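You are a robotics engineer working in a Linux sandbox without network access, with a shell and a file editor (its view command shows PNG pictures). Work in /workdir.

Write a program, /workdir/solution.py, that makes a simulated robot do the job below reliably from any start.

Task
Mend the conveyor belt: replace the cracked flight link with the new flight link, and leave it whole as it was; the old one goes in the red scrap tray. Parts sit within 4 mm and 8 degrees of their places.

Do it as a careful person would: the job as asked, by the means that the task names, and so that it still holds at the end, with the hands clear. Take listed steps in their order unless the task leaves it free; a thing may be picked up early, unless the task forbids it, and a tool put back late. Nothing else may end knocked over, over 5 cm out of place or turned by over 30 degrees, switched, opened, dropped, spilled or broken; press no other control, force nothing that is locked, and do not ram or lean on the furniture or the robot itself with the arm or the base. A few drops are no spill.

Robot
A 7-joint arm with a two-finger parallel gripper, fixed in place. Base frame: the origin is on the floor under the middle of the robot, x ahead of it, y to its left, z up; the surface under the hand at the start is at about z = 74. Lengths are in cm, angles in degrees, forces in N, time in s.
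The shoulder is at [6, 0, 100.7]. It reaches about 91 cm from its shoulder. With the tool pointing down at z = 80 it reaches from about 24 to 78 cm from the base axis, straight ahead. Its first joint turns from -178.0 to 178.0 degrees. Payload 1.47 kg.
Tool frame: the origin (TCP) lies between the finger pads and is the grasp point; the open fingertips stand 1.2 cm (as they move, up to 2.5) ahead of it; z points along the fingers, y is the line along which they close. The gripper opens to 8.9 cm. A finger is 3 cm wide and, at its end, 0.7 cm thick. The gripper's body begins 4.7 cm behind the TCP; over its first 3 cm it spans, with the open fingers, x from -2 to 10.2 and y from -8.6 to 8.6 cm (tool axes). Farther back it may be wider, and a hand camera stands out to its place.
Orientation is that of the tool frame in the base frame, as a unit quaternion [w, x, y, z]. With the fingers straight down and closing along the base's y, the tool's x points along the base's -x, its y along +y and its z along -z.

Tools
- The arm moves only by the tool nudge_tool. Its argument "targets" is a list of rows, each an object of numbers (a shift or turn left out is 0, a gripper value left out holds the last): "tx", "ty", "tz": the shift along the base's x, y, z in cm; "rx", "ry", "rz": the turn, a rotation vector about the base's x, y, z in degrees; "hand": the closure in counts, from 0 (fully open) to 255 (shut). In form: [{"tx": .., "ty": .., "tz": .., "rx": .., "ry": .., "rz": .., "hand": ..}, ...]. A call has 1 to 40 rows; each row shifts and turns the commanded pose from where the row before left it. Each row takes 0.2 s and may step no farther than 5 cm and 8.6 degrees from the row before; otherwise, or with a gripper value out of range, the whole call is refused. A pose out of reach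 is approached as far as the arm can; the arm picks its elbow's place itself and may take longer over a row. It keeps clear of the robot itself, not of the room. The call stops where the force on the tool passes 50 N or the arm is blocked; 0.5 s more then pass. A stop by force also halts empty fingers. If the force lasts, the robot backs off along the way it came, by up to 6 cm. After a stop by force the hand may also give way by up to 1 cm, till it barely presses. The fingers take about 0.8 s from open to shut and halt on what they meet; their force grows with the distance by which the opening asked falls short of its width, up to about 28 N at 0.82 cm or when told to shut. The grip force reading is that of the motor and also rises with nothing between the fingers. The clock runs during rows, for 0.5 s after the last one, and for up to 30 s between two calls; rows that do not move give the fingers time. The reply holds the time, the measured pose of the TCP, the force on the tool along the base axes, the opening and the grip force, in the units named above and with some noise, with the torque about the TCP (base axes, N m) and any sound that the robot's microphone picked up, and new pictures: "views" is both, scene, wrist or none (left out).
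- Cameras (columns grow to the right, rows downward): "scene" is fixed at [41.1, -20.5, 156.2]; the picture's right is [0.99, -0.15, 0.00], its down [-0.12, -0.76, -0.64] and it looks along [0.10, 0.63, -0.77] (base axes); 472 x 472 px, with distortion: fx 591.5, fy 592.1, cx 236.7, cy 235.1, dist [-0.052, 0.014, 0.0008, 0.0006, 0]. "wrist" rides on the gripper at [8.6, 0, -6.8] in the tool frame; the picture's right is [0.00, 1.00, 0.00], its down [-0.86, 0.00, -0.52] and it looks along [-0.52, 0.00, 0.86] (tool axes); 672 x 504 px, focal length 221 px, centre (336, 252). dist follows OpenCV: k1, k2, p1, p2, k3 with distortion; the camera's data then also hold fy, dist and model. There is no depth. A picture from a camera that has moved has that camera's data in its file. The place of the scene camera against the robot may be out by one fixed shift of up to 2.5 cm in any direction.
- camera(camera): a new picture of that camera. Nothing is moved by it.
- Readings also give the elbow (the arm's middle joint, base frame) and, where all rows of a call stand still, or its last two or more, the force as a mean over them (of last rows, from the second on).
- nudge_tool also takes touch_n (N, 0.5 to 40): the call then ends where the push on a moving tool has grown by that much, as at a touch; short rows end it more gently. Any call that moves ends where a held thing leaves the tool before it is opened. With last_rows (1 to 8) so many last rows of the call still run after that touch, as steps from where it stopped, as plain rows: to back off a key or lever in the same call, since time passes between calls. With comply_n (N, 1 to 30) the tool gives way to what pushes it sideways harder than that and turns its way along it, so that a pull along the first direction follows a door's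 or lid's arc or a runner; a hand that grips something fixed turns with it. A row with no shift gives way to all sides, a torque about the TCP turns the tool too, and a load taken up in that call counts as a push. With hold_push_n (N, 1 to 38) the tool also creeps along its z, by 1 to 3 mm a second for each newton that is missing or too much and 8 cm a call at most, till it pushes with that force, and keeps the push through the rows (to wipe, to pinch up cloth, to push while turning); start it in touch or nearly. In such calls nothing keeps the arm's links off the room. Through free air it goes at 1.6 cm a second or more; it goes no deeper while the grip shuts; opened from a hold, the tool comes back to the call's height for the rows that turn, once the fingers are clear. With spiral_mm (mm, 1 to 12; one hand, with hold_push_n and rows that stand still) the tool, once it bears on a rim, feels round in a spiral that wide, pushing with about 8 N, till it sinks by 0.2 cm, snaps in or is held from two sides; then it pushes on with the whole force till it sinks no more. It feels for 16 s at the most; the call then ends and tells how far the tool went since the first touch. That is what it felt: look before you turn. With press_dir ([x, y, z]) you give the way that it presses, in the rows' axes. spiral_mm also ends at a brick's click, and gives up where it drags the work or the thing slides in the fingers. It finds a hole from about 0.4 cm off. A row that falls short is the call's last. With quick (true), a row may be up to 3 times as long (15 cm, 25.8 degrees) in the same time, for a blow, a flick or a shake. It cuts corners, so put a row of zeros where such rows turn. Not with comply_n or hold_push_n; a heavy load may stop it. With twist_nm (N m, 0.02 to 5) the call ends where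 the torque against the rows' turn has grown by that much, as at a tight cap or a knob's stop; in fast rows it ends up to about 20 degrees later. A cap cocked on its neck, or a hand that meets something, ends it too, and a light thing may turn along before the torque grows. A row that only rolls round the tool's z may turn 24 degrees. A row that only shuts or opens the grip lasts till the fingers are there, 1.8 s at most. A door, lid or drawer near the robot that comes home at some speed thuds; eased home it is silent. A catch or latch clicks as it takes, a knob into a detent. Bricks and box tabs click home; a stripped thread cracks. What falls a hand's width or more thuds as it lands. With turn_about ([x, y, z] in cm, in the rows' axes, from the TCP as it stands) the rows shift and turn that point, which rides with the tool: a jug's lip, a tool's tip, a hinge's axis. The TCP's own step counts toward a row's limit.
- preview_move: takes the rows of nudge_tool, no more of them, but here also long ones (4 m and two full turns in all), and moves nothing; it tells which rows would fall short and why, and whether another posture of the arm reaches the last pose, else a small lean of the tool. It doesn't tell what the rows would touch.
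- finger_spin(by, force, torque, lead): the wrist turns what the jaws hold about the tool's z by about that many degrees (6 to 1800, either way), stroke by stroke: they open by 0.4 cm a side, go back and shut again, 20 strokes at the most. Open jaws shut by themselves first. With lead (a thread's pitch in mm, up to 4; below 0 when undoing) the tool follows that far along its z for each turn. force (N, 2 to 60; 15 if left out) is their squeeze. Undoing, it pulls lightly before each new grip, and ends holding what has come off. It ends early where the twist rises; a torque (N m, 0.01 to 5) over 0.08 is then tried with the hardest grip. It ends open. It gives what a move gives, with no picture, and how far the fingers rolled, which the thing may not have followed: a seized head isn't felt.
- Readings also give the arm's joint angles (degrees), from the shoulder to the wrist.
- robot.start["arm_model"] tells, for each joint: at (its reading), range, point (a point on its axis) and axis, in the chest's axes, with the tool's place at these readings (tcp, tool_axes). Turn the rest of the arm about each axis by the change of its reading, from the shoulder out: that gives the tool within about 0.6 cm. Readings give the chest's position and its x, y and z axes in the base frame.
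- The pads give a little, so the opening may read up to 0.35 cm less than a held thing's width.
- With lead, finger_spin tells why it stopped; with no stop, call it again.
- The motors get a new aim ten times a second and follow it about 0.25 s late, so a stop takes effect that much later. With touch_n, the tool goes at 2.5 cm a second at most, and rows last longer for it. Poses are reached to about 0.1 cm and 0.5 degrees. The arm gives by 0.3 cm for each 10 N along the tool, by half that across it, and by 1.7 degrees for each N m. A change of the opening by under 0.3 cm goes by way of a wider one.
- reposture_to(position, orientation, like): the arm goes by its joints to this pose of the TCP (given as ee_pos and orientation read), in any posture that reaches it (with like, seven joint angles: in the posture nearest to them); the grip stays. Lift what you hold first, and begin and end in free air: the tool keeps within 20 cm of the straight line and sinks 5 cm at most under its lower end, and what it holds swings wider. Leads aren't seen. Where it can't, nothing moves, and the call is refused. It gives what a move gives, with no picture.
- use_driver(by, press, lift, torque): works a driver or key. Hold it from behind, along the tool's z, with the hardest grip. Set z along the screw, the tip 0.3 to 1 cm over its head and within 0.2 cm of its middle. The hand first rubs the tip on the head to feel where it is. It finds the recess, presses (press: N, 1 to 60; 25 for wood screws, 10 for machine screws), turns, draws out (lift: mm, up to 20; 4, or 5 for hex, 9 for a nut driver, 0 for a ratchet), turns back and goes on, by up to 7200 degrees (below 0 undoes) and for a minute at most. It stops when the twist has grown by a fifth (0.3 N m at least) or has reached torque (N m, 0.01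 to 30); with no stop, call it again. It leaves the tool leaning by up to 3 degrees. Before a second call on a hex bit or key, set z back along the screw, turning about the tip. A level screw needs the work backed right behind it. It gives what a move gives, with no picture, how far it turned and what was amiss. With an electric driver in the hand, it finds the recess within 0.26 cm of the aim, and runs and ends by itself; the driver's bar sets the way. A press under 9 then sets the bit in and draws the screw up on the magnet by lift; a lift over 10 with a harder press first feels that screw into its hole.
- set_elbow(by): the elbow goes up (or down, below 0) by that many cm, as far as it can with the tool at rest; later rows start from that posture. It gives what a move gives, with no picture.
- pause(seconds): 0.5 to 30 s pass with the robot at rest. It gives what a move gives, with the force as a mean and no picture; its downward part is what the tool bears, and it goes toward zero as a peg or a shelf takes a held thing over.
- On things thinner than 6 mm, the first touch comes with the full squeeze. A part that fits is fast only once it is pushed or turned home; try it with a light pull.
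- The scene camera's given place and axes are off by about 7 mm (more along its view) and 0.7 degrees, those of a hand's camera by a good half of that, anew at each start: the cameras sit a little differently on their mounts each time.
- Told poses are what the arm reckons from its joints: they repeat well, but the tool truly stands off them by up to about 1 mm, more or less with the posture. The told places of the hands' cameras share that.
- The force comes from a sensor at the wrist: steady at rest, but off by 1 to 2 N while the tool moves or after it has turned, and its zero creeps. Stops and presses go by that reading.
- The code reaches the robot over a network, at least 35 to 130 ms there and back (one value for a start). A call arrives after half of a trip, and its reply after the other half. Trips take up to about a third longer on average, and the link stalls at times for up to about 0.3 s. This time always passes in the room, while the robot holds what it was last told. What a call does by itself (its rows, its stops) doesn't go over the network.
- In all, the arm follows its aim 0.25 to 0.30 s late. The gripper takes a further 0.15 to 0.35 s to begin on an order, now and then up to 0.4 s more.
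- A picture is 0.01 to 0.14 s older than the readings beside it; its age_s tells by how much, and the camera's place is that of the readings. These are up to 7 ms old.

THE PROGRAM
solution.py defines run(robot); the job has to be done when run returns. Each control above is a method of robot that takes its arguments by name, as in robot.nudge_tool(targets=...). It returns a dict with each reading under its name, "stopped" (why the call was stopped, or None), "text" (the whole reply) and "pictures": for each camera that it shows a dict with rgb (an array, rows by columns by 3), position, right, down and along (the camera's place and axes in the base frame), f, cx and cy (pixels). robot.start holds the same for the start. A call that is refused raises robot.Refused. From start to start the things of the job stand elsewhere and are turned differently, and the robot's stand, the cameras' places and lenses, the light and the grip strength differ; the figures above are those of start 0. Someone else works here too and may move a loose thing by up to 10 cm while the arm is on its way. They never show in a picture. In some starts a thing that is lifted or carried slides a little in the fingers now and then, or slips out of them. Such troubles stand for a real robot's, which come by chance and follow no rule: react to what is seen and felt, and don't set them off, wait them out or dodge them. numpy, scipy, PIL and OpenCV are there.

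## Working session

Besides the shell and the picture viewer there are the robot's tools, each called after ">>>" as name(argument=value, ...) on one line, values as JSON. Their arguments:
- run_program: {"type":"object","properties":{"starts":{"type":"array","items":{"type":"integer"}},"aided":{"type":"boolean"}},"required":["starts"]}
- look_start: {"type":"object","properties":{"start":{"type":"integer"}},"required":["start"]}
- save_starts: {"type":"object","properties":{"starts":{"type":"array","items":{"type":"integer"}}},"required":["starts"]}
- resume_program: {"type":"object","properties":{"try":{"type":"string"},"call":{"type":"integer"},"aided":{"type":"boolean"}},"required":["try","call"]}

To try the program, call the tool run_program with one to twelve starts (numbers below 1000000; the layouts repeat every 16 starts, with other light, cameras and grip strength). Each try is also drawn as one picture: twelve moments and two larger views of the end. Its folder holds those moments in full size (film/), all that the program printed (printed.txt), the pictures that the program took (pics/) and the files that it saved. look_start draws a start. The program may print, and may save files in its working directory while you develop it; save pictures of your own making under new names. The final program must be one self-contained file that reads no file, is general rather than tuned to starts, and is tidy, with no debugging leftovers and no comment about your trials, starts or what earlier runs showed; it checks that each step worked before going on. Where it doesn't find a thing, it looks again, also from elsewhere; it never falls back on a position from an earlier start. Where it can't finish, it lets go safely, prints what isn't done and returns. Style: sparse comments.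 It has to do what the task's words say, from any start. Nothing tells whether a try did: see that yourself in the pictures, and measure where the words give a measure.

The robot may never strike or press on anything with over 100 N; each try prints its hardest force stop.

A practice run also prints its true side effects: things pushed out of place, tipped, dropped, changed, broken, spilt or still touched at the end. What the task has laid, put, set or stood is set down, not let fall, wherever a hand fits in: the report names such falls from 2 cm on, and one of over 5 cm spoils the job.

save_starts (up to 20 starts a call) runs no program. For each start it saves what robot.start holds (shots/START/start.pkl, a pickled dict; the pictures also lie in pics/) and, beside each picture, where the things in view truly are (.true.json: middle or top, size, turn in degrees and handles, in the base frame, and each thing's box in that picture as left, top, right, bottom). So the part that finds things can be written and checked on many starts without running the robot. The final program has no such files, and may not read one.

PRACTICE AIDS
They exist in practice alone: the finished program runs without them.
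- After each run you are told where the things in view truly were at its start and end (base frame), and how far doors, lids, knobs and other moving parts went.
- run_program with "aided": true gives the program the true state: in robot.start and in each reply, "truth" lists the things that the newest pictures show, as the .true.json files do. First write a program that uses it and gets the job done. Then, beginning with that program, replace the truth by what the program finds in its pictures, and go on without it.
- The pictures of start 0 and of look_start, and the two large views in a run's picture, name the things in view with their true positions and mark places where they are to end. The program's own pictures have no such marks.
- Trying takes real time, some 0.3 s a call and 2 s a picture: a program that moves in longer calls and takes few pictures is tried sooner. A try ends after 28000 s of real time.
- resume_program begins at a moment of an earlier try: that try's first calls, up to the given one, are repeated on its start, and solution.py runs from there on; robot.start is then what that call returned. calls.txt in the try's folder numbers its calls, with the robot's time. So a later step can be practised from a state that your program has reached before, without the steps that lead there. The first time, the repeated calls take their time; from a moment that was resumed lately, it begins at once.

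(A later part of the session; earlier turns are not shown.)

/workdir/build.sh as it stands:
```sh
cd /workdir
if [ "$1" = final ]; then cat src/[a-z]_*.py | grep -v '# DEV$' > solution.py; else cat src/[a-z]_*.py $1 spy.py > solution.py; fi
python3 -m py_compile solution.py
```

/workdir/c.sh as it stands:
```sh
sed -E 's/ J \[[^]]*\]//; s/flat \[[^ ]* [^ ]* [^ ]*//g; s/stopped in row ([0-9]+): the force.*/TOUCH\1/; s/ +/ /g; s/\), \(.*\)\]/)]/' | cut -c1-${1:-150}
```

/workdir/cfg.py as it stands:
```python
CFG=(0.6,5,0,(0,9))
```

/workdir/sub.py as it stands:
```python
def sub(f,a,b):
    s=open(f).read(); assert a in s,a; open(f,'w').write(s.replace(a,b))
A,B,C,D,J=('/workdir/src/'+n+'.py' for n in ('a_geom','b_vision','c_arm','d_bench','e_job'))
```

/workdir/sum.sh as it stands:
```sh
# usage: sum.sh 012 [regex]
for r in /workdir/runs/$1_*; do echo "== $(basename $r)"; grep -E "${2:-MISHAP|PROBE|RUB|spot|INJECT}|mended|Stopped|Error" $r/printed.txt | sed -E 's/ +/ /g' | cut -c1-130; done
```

>>> run_program(starts=[0,14,15,22,23], aided=true)

```text
start 0: the program ran to its end; ended at 390 s after 204 calls; force stops 0; side effects: none; picture: runs/013_start0/film.png
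truly, at the start (base frame, cm): flat belt link middle [43.1, 50.2, 77.9], turned -45.0 degrees; flat belt link middle [46.7, 46.7, 77.9], turned -45.0 degrees; flat belt link middle [53.7, 39.6, 77.9], turned -45.0 degrees; flat belt link middle [57.3, 36.1, 77.9], turned -45.0 degrees; new flight link middle [27.2, 66.7, 76.7], turned -89.0 degrees; white hinge rod middle [44.1, 47.7, 77.8], turned -45.0 degrees; white hinge rod middle [47.7, 44.2, 77.8], turned -45.0 degrees; white hinge rod middle [51.2, 40.6, 77.8], turned -45.0 degrees; white hinge rod middle [54.7, 37.1, 77.8], turned -45.0 degrees; cracked flight link middle [50.2, 43.2, 79.7], turned -45.0 degrees; scrap tray top [67.2, 19.1, 74.4], turned -45.0 degrees; rod rest middle [26.9, 43.9, 75.1], turned -45.0 degrees
truly, at the end (base frame, cm): flat belt link middle [43.1, 50.2, 77.9], turned -45.0 degrees; flat belt link middle [46.7, 46.8, 77.9], turned -46.0 degrees; flat belt link middle [53.7, 39.7, 77.9], turned -45.0 degrees; flat belt link middle [57.3, 36.1, 77.9], turned -45.0 degrees; new flight link middle [50.2, 43.2, 79.7], turned -46.0 degrees; white hinge rod middle [44.1, 47.7, 77.8], turned -46.0 degrees; white hinge rod middle [47.7, 44.3, 77.8], turned -46.0 degrees; white hinge rod middle [51.2, 40.7, 77.8], turned -46.0 degrees; white hinge rod middle [54.7, 37.1, 77.8], turned -45.0 degrees; cracked flight link middle [66.2, 19.1, 77.1], turned -45.0 degrees; scrap tray top [67.2, 19.1, 74.4], turned -45.0 degrees; belt leaflet middle [65.9, 55.5, 87.3], turned -47.0 degrees; rod rest middle [26.9, 43.9, 75.1], turned -45.0 degrees; red scrap tray middle [67.2, 19.1, 76.0], turned -45.0 degrees

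start 14: the program ran to its end; ended at 393 s after 208 calls; force stops 0; side effects: none; picture: runs/013_start14/film.png
truly, at the start (base frame, cm): flat belt link middle [39.6, 39.6, 77.9], turned -45.0 degrees; flat belt link middle [43.1, 36.1, 77.9], turned -45.0 degrees; flat belt link middle [50.2, 29.0, 77.9], turned -45.0 degrees; flat belt link middle [53.7, 25.5, 77.9], turned -45.0 degrees; new flight link middle [19.3, 60.6, 76.7], turned -93.0 degrees; white hinge rod middle [40.6, 37.1, 77.8], turned -45.0 degrees; white hinge rod middle [44.1, 33.5, 77.8], turned -45.0 degrees; white hinge rod middle [47.7, 30.0, 77.8], turned -45.0 degrees; white hinge rod middle [51.2, 26.5, 77.8], turned -45.0 degrees; cracked flight link middle [46.7, 32.5, 79.7], turned -45.0 degrees; scrap tray top [63.6, 8.5, 74.4], turned -45.0 degrees; red scrap tray middle [63.6, 8.5, 76.0], turned -45.0 degrees
truly, at the end (base frame, cm): flat belt link middle [39.6, 39.6, 77.9], turned -44.0 degrees; flat belt link middle [43.3, 36.0, 77.9], turned -45.0 degrees; flat belt link middle [50.3, 29.0, 77.9], turned -45.0 degrees; flat belt link middle [53.8, 25.4, 77.9], turned -45.0 degrees; new flight link middle [46.8, 32.4, 79.7], turned -45.0 degrees; white hinge rod middle [40.7, 37.0, 77.8], turned -45.0 degrees; white hinge rod middle [44.3, 33.5, 77.8], turned -44.0 degrees; white hinge rod middle [47.8, 29.9, 77.8], turned -45.0 degrees; white hinge rod middle [51.3, 26.4, 77.8], turned -45.0 degrees; cracked flight link middle [62.7, 8.6, 77.1], turned -44.0 degrees; scrap tray top [63.6, 8.5, 74.4], turned -45.0 degrees; rod rest middle [23.4, 33.3, 75.1], turned -45.0 degrees; belt leaflet middle [66.1, 49.7, 87.3], turned -65.0 degrees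; red scrap tray middle [63.6, 8.5, 76.0], turned -45.0 degrees

start 15: the program ran to its end; ended at 374 s after 195 calls; force stops 0; side effects: none; picture: runs/013_start15/film.png
truly, at the start (base frame, cm): flat belt link middle [43.1, 36.1, 77.9], turned -45.0 degrees; flat belt link middle [46.7, 32.5, 77.9], turned -45.0 degrees; flat belt link middle [53.7, 25.5, 77.9], turned -45.0 degrees; flat belt link middle [57.3, 21.9, 77.9], turned -45.0 degrees; new flight link middle [39.2, 57.2, 76.7], turned -53.0 degrees; white hinge rod middle [44.1, 33.5, 77.8], turned -45.0 degrees; white hinge rod middle [47.7, 30.0, 77.8], turned -45.0 degrees; white hinge rod middle [51.2, 26.5, 77.8], turned -45.0 degrees; white hinge rod middle [54.7, 22.9, 77.8], turned -45.0 degrees; cracked flight link middle [50.2, 29.0, 79.7], turned -45.0 degrees; scrap tray top [67.2, 5.0, 74.4], turned -45.0 degrees; rod rest middle [26.9, 29.7, 75.1], turned -45.0 degrees
truly, at the end (base frame, cm): flat belt link middle [43.1, 36.1, 77.9], turned -45.0 degrees; flat belt link middle [46.8, 32.5, 77.9], turned -45.0 degrees; flat belt link middle [53.8, 25.5, 77.9], turned -46.0 degrees; flat belt link middle [57.3, 21.9, 77.9], turned -45.0 degrees; new flight link middle [50.3, 29.0, 79.7], turned -46.0 degrees; white hinge rod middle [44.2, 33.5, 77.8], turned -45.0 degrees; white hinge rod middle [47.8, 30.0, 77.8], turned -45.0 degrees; white hinge rod middle [51.3, 26.5, 77.8], turned -46.0 degrees; white hinge rod middle [54.8, 22.9, 77.8], turned -45.0 degrees; cracked flight link middle [66.1, 4.9, 77.1], turned -45.0 degrees; scrap tray top [67.2, 5.0, 74.4], turned -45.0 degrees; rod rest middle [26.9, 29.7, 75.1], turned -45.0 degrees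; red scrap tray middle [67.2, 5.0, 76.0], turned -45.0 degrees; belt leaflet middle [75.1, 49.3, 87.3], turned -33.0 degrees

start 22: the program ran to its end; ended at 287 s after 150 calls; force stops 0; side effects: none; picture: runs/013_start22/film.png
truly, at the start (base frame, cm): flat belt link middle [32.5, 46.7, 77.9], turned -45.0 degrees; flat belt link middle [36.0, 43.1, 77.9], turned -45.0 degrees; flat belt link middle [43.1, 36.1, 77.9], turned -45.0 degrees; flat belt link middle [46.7, 32.5, 77.9], turned -45.0 degrees; new flight link middle [14.2, 59.4, 76.7], turned -174.0 degrees; white hinge rod middle [33.5, 44.2, 77.8], turned -45.0 degrees; white hinge rod middle [37.1, 40.6, 77.8], turned -45.0 degrees; white hinge rod middle [40.6, 37.1, 77.8], turned -45.0 degrees; white hinge rod middle [44.1, 33.5, 77.8], turned -45.0 degrees; cracked flight link middle [39.6, 39.6, 79.7], turned -45.0 degrees; scrap tray top [56.6, 15.6, 74.4], turned -45.0 degrees; rod rest middle [16.2, 40.3, 75.1], turned -45.0 degrees; belt leaflet middle [49.6, 61.3, 87.3], turned -33.0 degrees
truly, at the end (base frame, cm): flat belt link middle [32.5, 46.7, 77.9], turned -45.0 degrees; flat belt link middle [36.1, 43.2, 77.9], turned -45.0 degrees; flat belt link middle [43.2, 36.0, 77.9], turned -45.0 degrees; flat belt link middle [46.7, 32.5, 77.9], turned -45.0 degrees; new flight link middle [14.2, 59.4, 76.7], turned -174.0 degrees; white hinge rod middle [33.5, 44.1, 77.8], turned -45.0 degrees; white hinge rod middle [14.9, 41.8, 75.9], turned 135.0 degrees; white hinge rod middle [17.9, 39.0, 75.9], turned -45.0 degrees; white hinge rod middle [44.2, 33.5, 77.8], turned -45.0 degrees; cracked flight link middle [39.7, 39.5, 79.7], turned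 -45.0 degrees; scrap tray top [56.6, 15.6, 74.4], turned -45.0 degrees; rod rest middle [16.3, 40.5, 75.1], turned -45.0 degrees; belt leaflet middle [49.6, 61.3, 87.3], turned -33.0 degrees

start 23: the program ran to its end; ended at 383 s after 208 calls; force stops 0; side effects: none; picture: runs/013_start23/film.png
truly, at the start (base frame, cm): flat belt link middle [36.0, 57.3, 77.9], turned -45.0 degrees; flat belt link middle [39.6, 53.8, 77.9], turned -45.0 degrees; flat belt link middle [46.7, 46.7, 77.9], turned -45.0 degrees; flat belt link middle [50.2, 43.2, 77.9], turned -45.0 degrees; new flight link middle [27.8, 72.4, 76.7], turned -91.0 degrees; white hinge rod middle [37.0, 54.8, 77.8], turned -45.0 degrees; white hinge rod middle [40.6, 51.2, 77.8], turned -45.0 degrees; white hinge rod middle [44.1, 47.7, 77.8], turned -45.0 degrees; white hinge rod middle [47.7, 44.2, 77.8], turned -45.0 degrees; cracked flight link middle [43.1, 50.2, 79.7], turned -45.0 degrees; scrap tray top [60.1, 26.2, 74.4], turned -45.0 degrees; red scrap tray middle [60.1, 26.2, 76.0], turned -45.0 degrees
truly, at the end (base frame, cm): flat belt link middle [36.0, 57.3, 77.9], turned -45.0 degrees; flat belt link middle [39.6, 53.7, 77.9], turned -45.0 degrees; flat belt link middle [46.6, 46.6, 77.9], turned -45.0 degrees; flat belt link middle [50.2, 43.2, 77.9], turned -45.0 degrees; new flight link middle [27.8, 72.4, 76.7], turned -91.0 degrees; white hinge rod middle [37.1, 54.7, 77.8], turned -45.0 degrees; white hinge rod middle [18.3, 52.3, 75.9], turned -45.0 degrees; white hinge rod middle [21.3, 49.4, 75.9], turned -45.0 degrees; white hinge rod middle [47.6, 44.1, 77.8], turned -45.0 degrees; cracked flight link middle [53.4, 33.6, 76.9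], turned -52.0 degrees; scrap tray top [60.2, 26.1, 74.4], turned -45.0 degrees; red scrap tray middle [60.2, 26.1, 76.0], turned -45.0 degrees
```

```bash
cd /workdir; ./sum.sh 013 'MISHAP|PROBE|RUB|spot|INJECT|STEP' | cut -c1-80 | sed -E 's/STEP (....).*(left|right|crack|new l|belt).*/\1-\2/; s/MISHAP the held thing left the tool/left/' | tr '\n' ';' | sed 's/==/\n==/g'
```

```text
== 013_start0;find-belt;draw-left;INJECT 4 11 0.0;left;draw-right;INJECT 0 31 0.0;MISHAP the hinge rod didn't come out;put -crack;set -belt;INJECT 1 17 0.0;left;INJECT 1 17 0.0;left;INJECT 3 16 0.0;left;push-right;push-left;The belt is mended.;
== 013_start14;find-belt;draw-left;INJECT 4 11 0.0;left;draw-right;put -crack;set -belt;INJECT 13 20 1.01;RUB [ 0.08 0.01 -0.06] [-0.28 -0.34 0.02];push-right;INJECT 5 11 0.0;left;INJECT 5 11 0.0;left;INJECT 10 25 0.0;left;push-left;The belt is mended.;
== 013_start15;find-belt;draw-left;INJECT 24 31 0.0;MISHAP the hinge rod didn't come out;INJECT 2 11 0.0;left;INJECT 4 8 0.0;left;draw-right;INJECT 26 31 0.0;MISHAP the hinge rod didn't come out;put -crack;INJECT 6 20 0.8;MISHAP the cracked link doesn't lie in the tray;set -belt;spot [-11.98 56.13 74.01] [ 0. 0. -9.24];push-right;push-left;The belt is mended.;
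== 013_start22;find-belt;draw-left;INJECT 3 11 0.0;left;INJECT 0 8 0.0;left;draw-right;INJECT 13 31 0.0;MISHAP the hinge rod didn't come out;put -crack;INJECT 0 15 0.0;left;MISHAP a place is out of reach;MISHAP a place is out of reach;MISHAP a place is out of reach;MISHAP a place is out of reach;Stopped: a place is out of reach. Not done: put the cracked link in the scrap tr;
== 013_start23;find-belt;draw-left;INJECT 14 31 0.0;MISHAP the hinge rod didn't come out;INJECT 0 16 0.0;MISHAP the hinge rod didn't come out;INJECT 2 11 0.0;left;draw-right;put -crack;INJECT 8 15 0.0;left;MISHAP the cracked link isn't to be seen;MISHAP the cracked link isn't to be seen;MISHAP the cracked link isn't to be seen;MISHAP the cracked link isn't to be seen;Stopped: the cracked link isn't to be seen. Not done: put the cracked link in th;
```

```bash
cd /workdir && ls && wc -l src/*.py && cat build.sh sum.sh show.sh c.sh cfg.py
```

```text
__pycache__
build.sh
c.sh
cal0.pkl
cal0.py
cal5.pkl
cfg.py
dev.py
dims.py
exp1.py
exp2.py
exp3.py
exp_base.py
fing.py
mont.py
old_d_job.py
pics
runs
shots
show.sh
solution.py
spy.py
src
start0
sub.py
sum.sh
t1.py
t_cal.py
t_coarse.py
t_fing.py
tab.py
  246 src/a_geom.py
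  342 src/b_vision.py
  136 src/c_arm.py
  296 src/d_bench.py
  248 src/e_job.py
 1268 total
cd /workdir
if [ "$1" = final ]; then cat src/[a-z]_*.py | grep -v '# DEV$' > solution.py; else cat src/[a-z]_*.py $1 spy.py > solution.py; fi
python3 -m py_compile solution.py
# usage: sum.sh 012 [regex]
for r in /workdir/runs/$1_*; do echo "== $(basename $r)"; grep -E "${2:-MISHAP|PROBE|RUB|spot|INJECT}|mended|Stopped|Error" $r/printed.txt | sed -E 's/ +/ /g' | cut -c1-130; done
# usage: show.sh run  -> printed lines without moves
grep -vE '^  #[0-9]+ t.*\]  $|pic [0-9]+ (wrist|scene) *$|^ *$' /workdir/runs/$1/printed.txt | sed -E 's/ J \[[^]]*\]//; s/stopped in row [0-9]+: the force on the tool changed.*/TOUCH/; s/ +/ /g' | cut -c1-${2:-200}
sed -E 's/ J \[[^]]*\]//; s/flat \[[^ ]* [^ ]* [^ ]*//g; s/stopped in row ([0-9]+): the force.*/TOUCH\1/; s/ +/ /g; s/\), \(.*\)\]/)]/' | cut -c1-${1:-150}
CFG=(0.6,5,0,(0,9))
```

```bash
cd /workdir && cat src/a_geom.py src/b_vision.py
```

```text
"""Replaces the cracked flight link of a modular conveyor belt.

Lengths are in cm and angles in degrees. In the frames of the belt and its parts,
x runs along the belt, y along the hinges (the rod heads are at -y) and z up.
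"""
from functools import cache, cached_property
from itertools import product

import cv2
import numpy as np
from scipy.spatial.transform import Rotation

X, Y, Z = np.eye(3)

TABLE_Z = 74.0
BED_HEIGHT = 3.0
PITCH = 5.0
HALF_WIDTH = 6.0
KNUCKLE = 0.9
FLIGHT_THICKNESS = 0.8
FLIGHT_TOP = 5.4
HEAD_RADIUS = 0.65
HEAD_LENGTH = 2.0
SHAFT_RADIUS = 0.33
SHAFT_LENGTH = 11.9
ROD_Z = 0.85
GROOVE_X = 2.1
GROOVE_Z = 1.6
TRAY_FLOOR = 0.4

BLUE = (85, 95, 200)
FADED = (95, 110, 185)
WHITE = (235, 235, 228)
STEEL = (200, 200, 200)
GREY = (68, 68, 70)
BLACK = (22, 22, 22)
RED = (195, 45, 42)
GREEN = (120, 155, 128)


# Geometry

def turn(axis, degrees):
    return Rotation.from_rotvec(np.multiply(axis, degrees), degrees=True).as_matrix()


def rotation_vector(rotation):
    return Rotation.from_matrix(rotation).as_rotvec(degrees=True)


def unit(vectors):
    return vectors / np.maximum(np.linalg.norm(vectors, axis=-1, keepdims=True), 1e-9)


def heading(vector):
    return float(np.degrees(np.arctan2(vector[1], vector[0])))


def angle_between(a, b):
    return float(np.degrees(np.arccos(np.clip(unit(a) @ unit(b), -1, 1))))


def wrap(degrees):
    return (degrees + 180) % 360 - 180


class Pose:
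    def __init__(self, p=(0, 0, 0), R=None):
        self.p = np.array(p, float)
        self.R = np.eye(3) if R is None else np.array(R, float)

    def __matmul__(self, other):
        if isinstance(other, Pose):
            return Pose(self @ other.p, self.R @ other.R)
        return np.asarray(other, float) @ self.R.T + self.p

    def __add__(self, shift):
        return Pose(self.p + shift, self.R)

    def __sub__(self, shift):
        return Pose(self.p - shift, self.R)

    @property
    def inverse(self):
        return Pose(-self.p @ self.R, self.R.T)

    @property
    def yaw(self):
        return heading(self.R[:, 1]) - 90

    @property
    def tilt(self):
        return angle_between(self.R[:, 2], Z)

    def near(self, other, distance, degrees):
        off = self.inverse @ other
        return np.linalg.norm(off.p) < distance and np.linalg.norm(rotation_vector(off.R)) < degrees


def flat(x, y, z, yaw=0.0):
    return Pose((x, y, z), turn(Z, yaw))


def turn_about(point, axis, degrees):
    return Pose(point, turn(axis, degrees)) @ Pose(point).inverse


# Shapes of the parts

class Prism:
    """A convex, anticlockwise outline in x and z, drawn out along y."""

    def __init__(self, outline, y0, y1, colour, traced=True):
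        outline = np.array(outline, float)
        n = len(outline)
        near, far = (np.insert(outline, 1, y, axis=1) for y in (y0, y1))
        sides = unit(np.cross(Y, np.roll(near, -1, axis=0) - near))
        self.colour = np.array(colour, float)
        self.corners = np.vstack([near, far])
        self.normals = np.vstack([sides, -Y, Y])
        self.offsets = np.r_[(sides * near).sum(1), -y0, y1]
        self.centre = self.corners.mean(0)
        self.radius = np.linalg.norm(self.corners - self.centre, axis=1).max()
        self.edges = []
        for i in range(n if traced else 0):
            j = (i + 1) % n
            self.edges += [(near[i], far[i], sides[i - 1], sides[i]),
                           (near[i], near[j], sides[i], -Y), (far[i], far[j], sides[i], Y)]


class Shape:
    """Prisms, with points along their edges: place, direction and the two faces' normals."""

    def __init__(self, prisms, colour, spacing=0.25):
        self.prisms, self.colour = prisms, colour
        self.corners = np.vstack([prism.corners for prism in prisms])
        rows = []
        for a, b, first, second in (edge for prism in prisms for edge in prism.edges):
            count = max(1, round(np.linalg.norm(b - a) / spacing))
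            along = unit(b - a)
            rows += [(a + (b - a) * (k + 0.5) / count, along, first, second) for k in range(count)]
        self.samples = np.array(rows).reshape(-1, 4, 3)


def box(x0, x1, y0, y1, z0, z1, colour, traced=True):
    (x0, x1), (y0, y1) = sorted((x0, x1)), sorted((y0, y1))
    return Prism([(x0, z0), (x1, z0), (x1, z1), (x0, z1)], y0, y1, colour, traced)


def arc(x, z, radius, first, last, count):
    angles = np.radians(np.linspace(first, last, count))
    return list(zip(x + radius * np.cos(angles), z + radius * np.sin(angles)))


def link_prisms(colour, flight, x=0.0):
    top, hinge, plate = 2 * KNUCKLE, PITCH / 2, 1.5
    left = arc(x - hinge, KNUCKLE, KNUCKLE, 90, 270, 9) + [(x - plate, 0), (x - plate, top)]
    right = arc(x + hinge, KNUCKLE, KNUCKLE, -90, 90, 9) + [(x + plate, top), (x + plate, 0)]
    prisms = [box(x - plate, x + plate, -HALF_WIDTH, HALF_WIDTH, 0, top, colour)]
    prisms += [Prism(left, *span, colour) for span in ((-6, -3.65), (-1.15, 1.15), (3.65, 6))]
    prisms += [Prism(right, *span, colour) for span in ((-3.55, -1.25), (1.25, 3.55))]
    if flight:
        half = FLIGHT_THICKNESS / 2
        prisms.append(box(x - half, x + half, -5.58, 5.58, top, FLIGHT_TOP, colour))
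    return prisms


def rod_prisms(x=0.0, y=0.0, z=0.0):
    """The origin of a rod lies where the head meets the shaft."""
    steps = ((HEAD_RADIUS, -HEAD_LENGTH, 0, True), (SHAFT_RADIUS, 0, SHAFT_LENGTH - 0.6, True),
             (0.22, SHAFT_LENGTH - 0.6, SHAFT_LENGTH, False))
    return [Prism(arc(x, z, radius, 0, 345, 24), y + y0, y + y1, WHITE, traced)
            for radius, y0, y1, traced in steps]


def bed_prisms():
    return [box(-14.8, 14.8, -6.9, 6.9, -BED_HEIGHT, 0, STEEL, traced=False)] + [
        box(side * 13.46, side * 14.77, -6, 6, 0, 1.18, GREY) for side in (-1, 1)]


def rest_prisms():
    prisms = [box(-4, 4, -4.5, 4.5, 0, 0.5, GREY)]
    for y in (-3.5, 3.5):
        prisms.append(box(-4, 4, y - 0.5, y + 0.5, 0.5, GROOVE_Z, GREY))
        prisms += [box(*span, y - 0.5, y + 0.5, GROOVE_Z, 2.2, GREY)
                   for span in ((-4, -2.73), (-1.47, 1.47), (2.73, 4))]
    return prisms


def tray_prisms():
    section = [(-6, 0), (6, 0), (6.5, 4), (-6.5, 4)]
    walls = ([(-6, 0), (-5.7, 0), (-6.2, 4), (-6.5, 4)], [(5.7, 0), (6, 0), (6.5, 4), (6.2, 4)])
    return ([Prism(wall, -9.35, 9.35, RED) for wall in walls]
            + [Prism(section, *span, RED) for span in ((-9.35, -9.05), (9.05, 9.35))]
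            + [box(-5.9, 5.9, -9.2, 9.2, 0, TRAY_FLOOR, RED, traced=False)])


def fingertip(gap):
    """How far the fingertips stand ahead of the TCP."""
    return float(np.interp(gap, (0, 1.3, 3, 5, 7, 8.9), (2.55, 2.52, 2.42, 2.18, 1.77, 1.2)))


@cache
def hand_shape(gap, margin=0.0):
    """The hull of the hand, in the tool's frame."""
    half, tip = gap / 2, fingertip(gap)
    spans = [(-4.3, 4, -6.8, 6.8, -30, -5.4), (4, 11.5, -3.8, 3.8, -13, -5.4)]
    for side in (-1, 1):
        spans += [(-1.5, 1.5, side * half, side * (half + 0.9), tip - 5, tip),
                  (-1.8, 2, side * half, side * (half + 2.7), -12, tip - 4.1),
                  (-1.8, 1.8, side * half, side * (5.8 + 0.7 * half), -12, tip - 5.6)]
    spans = np.sort(np.reshape(spans, (-1, 3, 2))) + (-margin, margin)
    return Shape([box(*span.ravel(), BLACK, traced=not margin) for span in spans], "dark", 0.7)


BED = Shape(bed_prisms(), "white")
CHAIN = Shape([prism for k in range(-2, 3)
               for prism in link_prisms(BLUE if k else FADED, k == 0, k * PITCH)], "blue", 0.4)
BELT = Shape(BED.prisms + CHAIN.prisms + [rod_prisms(k * PITCH, -HALF_WIDTH, ROD_Z)[0]
                                          for k in (-1.5, -0.5, 0.5, 1.5)], "blue", 0.4)
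FLAT_LINK = Shape(link_prisms(BLUE, False), "blue")
NEW_LINK = Shape(link_prisms(BLUE, True), "blue")
OLD_LINK = Shape(link_prisms(FADED, True), "blue")
ROD = Shape(rod_prisms(), "white", 0.15)
REST = Shape(rest_prisms(), "dark")
TRAY = Shape(tray_prisms(), "red", 0.5)
# The room behind the belt where the leaflet may stand, with x pointing away from the belt.
LEAFLET_ROOM = Shape([Prism([(10, -3), (45, -3), (45, 24), (24, 24)], -35, 27, WHITE, False)],
                     "white")


class Body:
    def __init__(self, shape, pose, name=""):
        self.shape, self.pose, self.name = shape, pose, name

    @property
    def corners(self):
        return self.pose @ self.shape.corners

    def depth(self, points):
        """How deep the deepest of the points lies inside; below 0 if all are outside."""
        local = self.pose.inverse @ np.atleast_2d(points)
        return max((prism.offsets - local @ prism.normals.T).min(1).max()
                   for prism in self.shape.prisms)


# Pictures

DBG = []  # DEV


class Mount:
    """How a camera truly sits against its told place."""

    def __init__(self):
        self.pose = Pose()


def balanced(rgb):
    """Takes out brightness and colour cast, going by the green bench."""
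    pixels = cv2.blur(rgb, (5, 5))[::4, ::4].reshape(-1, 3)
    red, green, blue = pixels.T
    bench = pixels[(green > 1.1 * red) & (green > 1.02 * blue) & (green > 45)]
    if len(bench) < 30:
        return rgb
    return rgb * (GREEN / np.median(bench, axis=0)).astype(np.float32)


class View:
    def __init__(self, picture, mount, blinds=()):
        self.rgb = balanced(np.asarray(picture["rgb"], np.float32))
        self.height, self.width = self.rgb.shape[:2]
        axes = np.column_stack([picture[key] for key in ("right", "down", "along")])
        self.told = Pose(picture["position"], Rotation.from_matrix(axes).as_matrix())
        self.focal = np.array([picture["f"], picture.get("fy", picture["f"])])
        self.centre = np.array([picture["cx"], picture["cy"]])
        self.radial = np.array(picture.get("dist", (0, 0)))[:2]
        self.mount = mount
        self.blinds = list(blinds)

    @property
    def pose(self):
        return self.told @ self.mount.pose

    def _stretch(self, xy):
        r2 = np.minimum((xy ** 2).sum(-1, keepdims=True), 2)
        return 1 + self.radial[0] * r2 + self.radial[1] * r2 ** 2

    def project(self, points):
        local = self.pose.inverse @ points
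        xy = local[..., :2] / np.maximum(local[..., 2:], 0.5)
        return xy * self._stretch(xy) * self.focal + self.centre

    def rays(self, pixels):
        seen = xy = (np.asarray(pixels, float) - self.centre) / self.focal
        for _ in range(3):
            xy = seen / self._stretch(xy)
        return unit(np.insert(xy, 2, 1, axis=-1)) @ self.pose.R.T

    def on_level(self, pixels, z):
        rays, eye = self.rays(pixels), self.pose.p
        return eye + rays * (z - eye[2]) / np.minimum(rays[..., 2:], -0.02)

    def frames(self, pixels, margin=2):
        limit = np.array([self.width, self.height]) - 1 - margin
        return ((pixels >= margin) & (pixels <= limit)).all(-1)

    def sample(self, pixels):
        grid = pixels.astype(np.float32)
        return cv2.remap(self.rgb, grid[..., 0], grid[..., 1], cv2.INTER_CUBIC,
                         borderMode=cv2.BORDER_REPLICATE)

    @cached_property
    def colours(self):
        red, green, blue = cv2.split(cv2.GaussianBlur(self.rgb, (0, 0), 0.7))
        bench = (green > 1.14 * red) & (green > 1.08 * blue) & (green > 30)
        blues = (blue > 1.28 * green + 3) & (blue > 1.45 * red + 3)
        reds = (red > 1.25 * green + 10) & (red > 1.25 * blue + 10)
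        plain = ~(bench | blues | reds)
        return {"bench": bench, "blue": blues, "red": reds,
                "dark": plain & (green < 115), "white": plain & (red > 140)}

    @cached_property
    def hidden(self):
        grid = np.stack(np.meshgrid(np.arange(1.5, self.width, 4),
                                    np.arange(1.5, self.height, 4)), axis=-1)
        depth = cast(self.pose.p, self.rays(grid.reshape(-1, 2)), self.blinds)[0]
        coarse = np.isfinite(depth).reshape(grid.shape[:2]).astype(np.uint8)
        return grown(cv2.resize(coarse, (self.width, self.height)), 2)

    def silhouette(self, bodies):
        mask = np.zeros((self.height, self.width), np.uint8)
        for body in bodies:
            corners = body.corners
            pixels = np.round(16 * self.project(corners).clip(-9000, 9000)).astype(np.int32)
            ahead = (self.pose.inverse @ corners)[:, 2] > 0.5
            cuts = np.cumsum([len(prism.corners) for prism in body.shape.prisms])[:-1]
            for part, shown in zip(np.split(pixels, cuts), np.split(ahead, cuts)):
                if shown.all():
                    cv2.fillConvexPoly(mask, cv2.convexHull(part), 1, shift=4)
        return mask.view(bool)

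    def unexplained(self, colour, known):
        """Where the colour shows though none of the bodies, listed from below, has it there."""
        expected = np.zeros_like(self.hidden)
        for body in known:
            expected[self.silhouette([body])] = body.shape.colour == colour
        return self.colours[colour] & ~grown(expected, 3) & ~self.hidden


def grown(mask, pixels):
    disc = cv2.getStructuringElement(cv2.MORPH_ELLIPSE, (2 * pixels + 1,) * 2)
    return cv2.dilate(mask.astype(np.uint8), disc) > 0


def centroid(mask):
    moments = cv2.moments(mask.view(np.uint8), binaryImage=True)
    return np.array([moments["m10"], moments["m01"]]) / max(moments["m00"], 1)


def cast(eye, rays, bodies):
    """Distance to what each ray meets first, and its expected colour."""
    depth = np.full(len(rays), np.inf)
    colour = np.tile(np.array(GREEN, float), (len(rays), 1))
    for body in bodies:
        origin, local = body.pose.inverse @ eye, rays @ body.pose.R
        for prism in body.shape.prisms:
            offset = prism.centre - origin
            near = np.flatnonzero((local @ offset) ** 2 >= offset @ offset - prism.radius ** 2)
            if not len(near):
                continue
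            slope = local[near] @ prism.normals.T + 1e-12
            reach = (prism.offsets - prism.normals @ origin) / slope
            entries = np.where(slope < 0, reach, -np.inf)
            enter, leave = entries.max(1), np.where(slope > 0, reach, np.inf).min(1)
            hit = (enter > 0) & (enter < leave) & (enter < depth[near])
            upward = (prism.normals @ body.pose.R[2])[entries[hit].argmax(1)]
            shade = 0.15 if prism.colour.min() > 150 else 0.5
            depth[near[hit]] = enter[hit]
            colour[near[hit]] = np.outer(1 - shade * (1 - upward.clip(0)), prism.colour)
    return depth, colour


class Edges:
    """The edges of a body that a view should show, and where the picture has them."""

    def __init__(self, view, body, others, search):
        self.view, self.body = view, body
        eye = view.pose.p
        local, along, first, second = body.shape.samples.transpose(1, 0, 2)
        sight = unit(body.pose.inverse @ eye - local)
        facing = np.array([(sight * first).sum(1), (sight * second).sum(1)])
        crease = ((first * second).sum(1) < 0.5) & (facing.min(0) > 0.15)
        keep = ((facing.max(0) > 0) & (facing.min(0) <= 0)) | crease
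        keep &= view.frames(view.project(body.pose @ local), 3)
        local, along = local[keep], along[keep]

        points = body.pose @ local
        rays, distance = unit(points - eye), np.linalg.norm(points - eye, axis=1)
        bodies = [body] + [other for other in others if other is not body]
        keep = cast(eye, rays, bodies + view.blinds)[0] > distance - 0.08
        local, along = local[keep], along[keep]

        pixels = view.project(body.pose @ local)
        normal = unit(view.project(body.pose @ (local + 0.05 * along)) - pixels) @ [[0, 1], [-1, 0]]
        sides = view.rays(np.vstack([pixels + 1.2 * normal, pixels - 1.2 * normal]))
        ahead, behind = np.split(cast(eye, sides, bodies)[1], 2)
        contrast = ahead - behind
        contrast -= 0.6 * contrast.mean(1, keepdims=True)
        keep = np.linalg.norm(contrast, axis=1) > 18
        self.local, self.normal, self.seen = local[keep], normal[keep], pixels[keep]
        self.weight = np.zeros(len(self.local))
        if len(self.local):
            self._match(contrast[keep], search)

    def _match(self, contrast, search):
        steps = np.arange(-search - 1.5, search + 1.6, 0.5)
        strip = self.view.sample(self.seen[:, None] + steps[:, None] * self.normal[:, None])
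        profile = np.einsum("nsc,nc->ns", strip, unit(contrast))
        slope = (profile[:, 4:] + profile[:, 3:-1] - profile[:, 1:-3] - profile[:, :-4]) / 2
        before, here, after, steps = slope[:, :-2], slope[:, 1:-1], slope[:, 2:], steps[3:-3]
        merit = here * ((here >= before) & (here > after)) / (1 + (steps / search) ** 2)
        pick = np.arange(len(here)), merit.argmax(1)
        bend = np.maximum(2 * here[pick] - before[pick] - after[pick], 1e-6)
        shift = steps[pick[1]] + (0.25 * (after[pick] - before[pick]) / bend).clip(-0.5, 0.5)
        self.seen = self.seen + shift[:, None] * self.normal
        self.weight = ((merit[pick] - 5) / 25).clip(0, 1)

    def errors(self):
        return ((self.view.project(self.body.pose @ self.local) - self.seen) * self.normal).sum(1)

    def jacobian(self, item):
        """Change of the errors with a shift and a turn of a body or mount, in its own axes."""
        if item is not self.body and item is not self.view.mount:
            return np.zeros((len(self.local), 6))
        points = self.body.pose @ self.local
        moved = self.view.project(points + 1e-3 * np.eye(3)[:, None]) - self.view.project(points)
        gradient = 1e3 * (moved * self.normal).sum(2).T
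        frame, sign = (item.pose, 1) if item is self.body else (self.view.pose, -1)
        moment = np.radians(np.cross(points - frame.p, gradient))
        return sign * np.hstack([gradient @ frame.R, moment @ frame.R])


def fit(sightings, freedom, others=(), searches=(6, 3, 2)):
    """Moves bodies and mounts till their edges lie on those in the pictures.

    sightings: pairs of a view and a body. freedom: for each thing that may move, how far
    it may be off in its six axes. Returns the share of the expected edges that were found.
    """
    items = list(freedom)
    stiffness = 1 / np.maximum(np.concatenate([freedom[item] for item in items]), 1e-4) ** 2
    travelled = np.zeros(len(stiffness))
    for search in searches:
        groups = [Edges(view, body, others, search) for view, body in sightings]
        groups = [edges for edges in groups if len(edges.local)]
        if sum(len(edges.local) for edges in groups) < 12:
            return 0.0
        trust = np.concatenate([edges.weight for edges in groups])
        jacobian = np.block([[edges.jacobian(item) for item in items] for edges in groups])
        for scale in search * np.array([1, 0.6, 0.4, 0.3, 0.3]):
            errors = np.concatenate([edges.errors() for edges in groups])
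            weighted = jacobian.T * (trust / (1 + (errors / scale) ** 2) ** 1.5)
            step = -np.linalg.solve(weighted @ jacobian + np.diag(stiffness),
                                    weighted @ errors + stiffness * travelled)
            travelled += step
            for item, part in zip(items, step.reshape(-1, 6)):
                item.pose = item.pose @ Pose(part[:3], turn(part[3:], 1))
    errors = np.concatenate([edges.errors() for edges in groups])
    return float(np.mean((abs(errors) < 1) & (trust > 0.1)))


def blobs(view, mask, level, smallest, largest):
    """Patches of a mask that stand on the bench and show about that many square cm."""
    count, labels, stats, centres = cv2.connectedComponentsWithStats(
        grown(mask, 1).view(np.uint8))
    for k in 1 + np.argsort(-stats[1:, cv2.CC_STAT_AREA])[:25]:
        place = view.on_level(centres[k], level)
        local = view.pose.inverse @ place
        patch = mask & (labels == k)
        area = patch.sum() * local[2] ** 3 / np.linalg.norm(local) / view.focal.prod()
        if smallest < area < largest and np.hypot(*place[:2]) < 115:
            rim = grown(patch, 14) & ~grown(patch, 4) & ~view.hidden
            if rim.any() and view.colours["bench"][rim].mean() > 0.12:
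                yield patch


def overlap(view, body, patch, open_area):
    drawn = view.silhouette([body]) & open_area
    return np.count_nonzero(drawn & patch) / max(np.count_nonzero(drawn | patch), 1)


def find_standing(view, shape, foot, known=()):
    """The upright pose of this shape that best explains a patch of its colour, or None."""
    size = np.ptp(shape.corners, axis=0)
    level = foot + shape.corners[:, 2].max() / 2
    open_area = ~(view.hidden | grown(view.silhouette(known), 3))
    mask = view.colours[shape.colour] & open_area
    found = []
    for patch in blobs(view, mask, level, 0.15 * size[0] * size[1], 1.6 * size[0] * size[1]):
        middle = view.on_level(centroid(patch), level)
        guesses = []
        for yaw in range(0, 360, 12):
            body = Body(shape, flat(*middle[:2], foot, yaw))
            for _ in range(2):
                drawn = view.silhouette([body]) & open_area
                if drawn.any():
                    body.pose += middle - view.on_level(centroid(drawn), level)
            guesses.append((overlap(view, body, patch, open_area), body))
        scores = np.array([score for score, _ in guesses])
        peaks = (scores >= np.roll(scores, 1)) & (scores >= np.roll(scores, -1))
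        for k in np.argsort(-scores * peaks)[:4]:
            body = guesses[k][1]
            if peaks[k] and scores[k] > 0.45:
                share = fit([(view, body)], {body: (3, 3, 1, 0, 0, 20)}, known, (8, 4, 2))
                found.append((share + overlap(view, body, patch, open_area), body))
                body.pose.p = view.on_level(view.project(body.pose.p), foot)
    score, body = max(found, key=lambda pair: pair[0], default=(0, None))
    DBG.append(sorted((round(float(s), 2) for s, _ in found), reverse=True))  # DEV
    return body.pose if score > 1.2 else None


def mismatch(view, body, known):
    """The area in and around a body that has the wrong colour, as a share of its own."""
    drawn = view.silhouette([body])
    excused = grown(view.colours[body.shape.colour], 2) | view.hidden | view.silhouette(known)
    extra = view.unexplained(body.shape.colour, known) & grown(drawn, 10) & ~grown(drawn, 2)
    return min(np.count_nonzero(drawn & ~excused | extra) / max(np.count_nonzero(drawn), 1), 0.6)


def match(views, body, freedom, known, searches=(8, 4, 2)):
    """Fits a body to the views and rates the result, up to 1."""
    share = fit([(view, body) for view in views], {body: freedom}, known, searches)
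    wrong = np.mean([mismatch(view, body, known) for view in views])
    DBG.append((round(share, 2), round(float(wrong), 2)))  # DEV
    return share - wrong


def rough_poses(views, shape, floor, known, count=8):
    """Poses, at any tilt, in which the shape covers unexplained patches of its colour."""
    def distance(mask, limit):
        return np.minimum(cv2.distanceTransform((~mask).view(np.uint8), cv2.DIST_L2, 3), limit)

    def cost(places, turns):
        points = places[:, None] + probes @ turns.transpose(0, 2, 1)
        total = 10 * (floor - points[..., 2].min(1)).clip(0)
        for view, chart in zip(views, charts):
            pixels = view.project(points).astype(np.float32)
            total += cv2.remap(chart, pixels, None, cv2.INTER_LINEAR, borderValue=6).mean(1)
        return total

    random = np.random.default_rng(0)
    middle = shape.samples[:, 0].mean(0)
    probes = random.choice(shape.samples[:, 0], 90, replace=False) - middle
    area = np.ptp(shape.corners, axis=0)[:2].prod()
    charts, seeds = [], []
    for view in views:
        spare = np.zeros_like(view.hidden)
        for patch in blobs(view, view.unexplained(shape.colour, known), floor + 2,
                           0.03 * area, 2.5 * area):
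            spare |= patch
            pixels = random.choice(np.argwhere(patch)[:, ::-1], 300)
            seeds.append(view.on_level(pixels, floor + random.uniform(0, 9, (300, 1))))
        charts.append(distance(view.colours[shape.colour] | view.hidden, 10)
                      + distance(spare, 1) + 0.1 * distance(spare, 40))
    if not seeds:
        return []

    places = random.choice(np.vstack(seeds), 6000) + random.normal(0, 1.5, (6000, 3))
    tilts = random.normal(0, (10, 60, 0), (6000, 3)) * random.integers(0, 3, (6000, 1))
    turns = turn(Z, random.uniform(0, 360, (6000, 1))) @ turn(tilts, 1)
    costs = cost(places, turns)
    for stride, size in zip(np.geomspace(1.2, 0.05, 120), np.geomspace(1500, 150, 120)):
        keep = np.argsort(costs)[:int(size)]
        places, turns, costs = places[keep], turns[keep], costs[keep]
        moved = places + random.normal(0, stride, places.shape)
        turned = turn(random.normal(0, 12 * stride, places.shape), 1) @ turns
        tried = cost(moved, turned)
        better = tried < costs
        places[better], turns[better], costs[better] = moved[better], turned[better], tried[better]

    poses = []
    for k in np.argsort(costs):
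        pose = Pose(places[k], turns[k])
        if len(poses) < count and not any(pose.near(other, 1.5, 25) for other in poses):
            poses += [pose, pose @ flat(0, 0, 0, 180)]
    return [pose @ Pose(-middle) for pose in poses]
```

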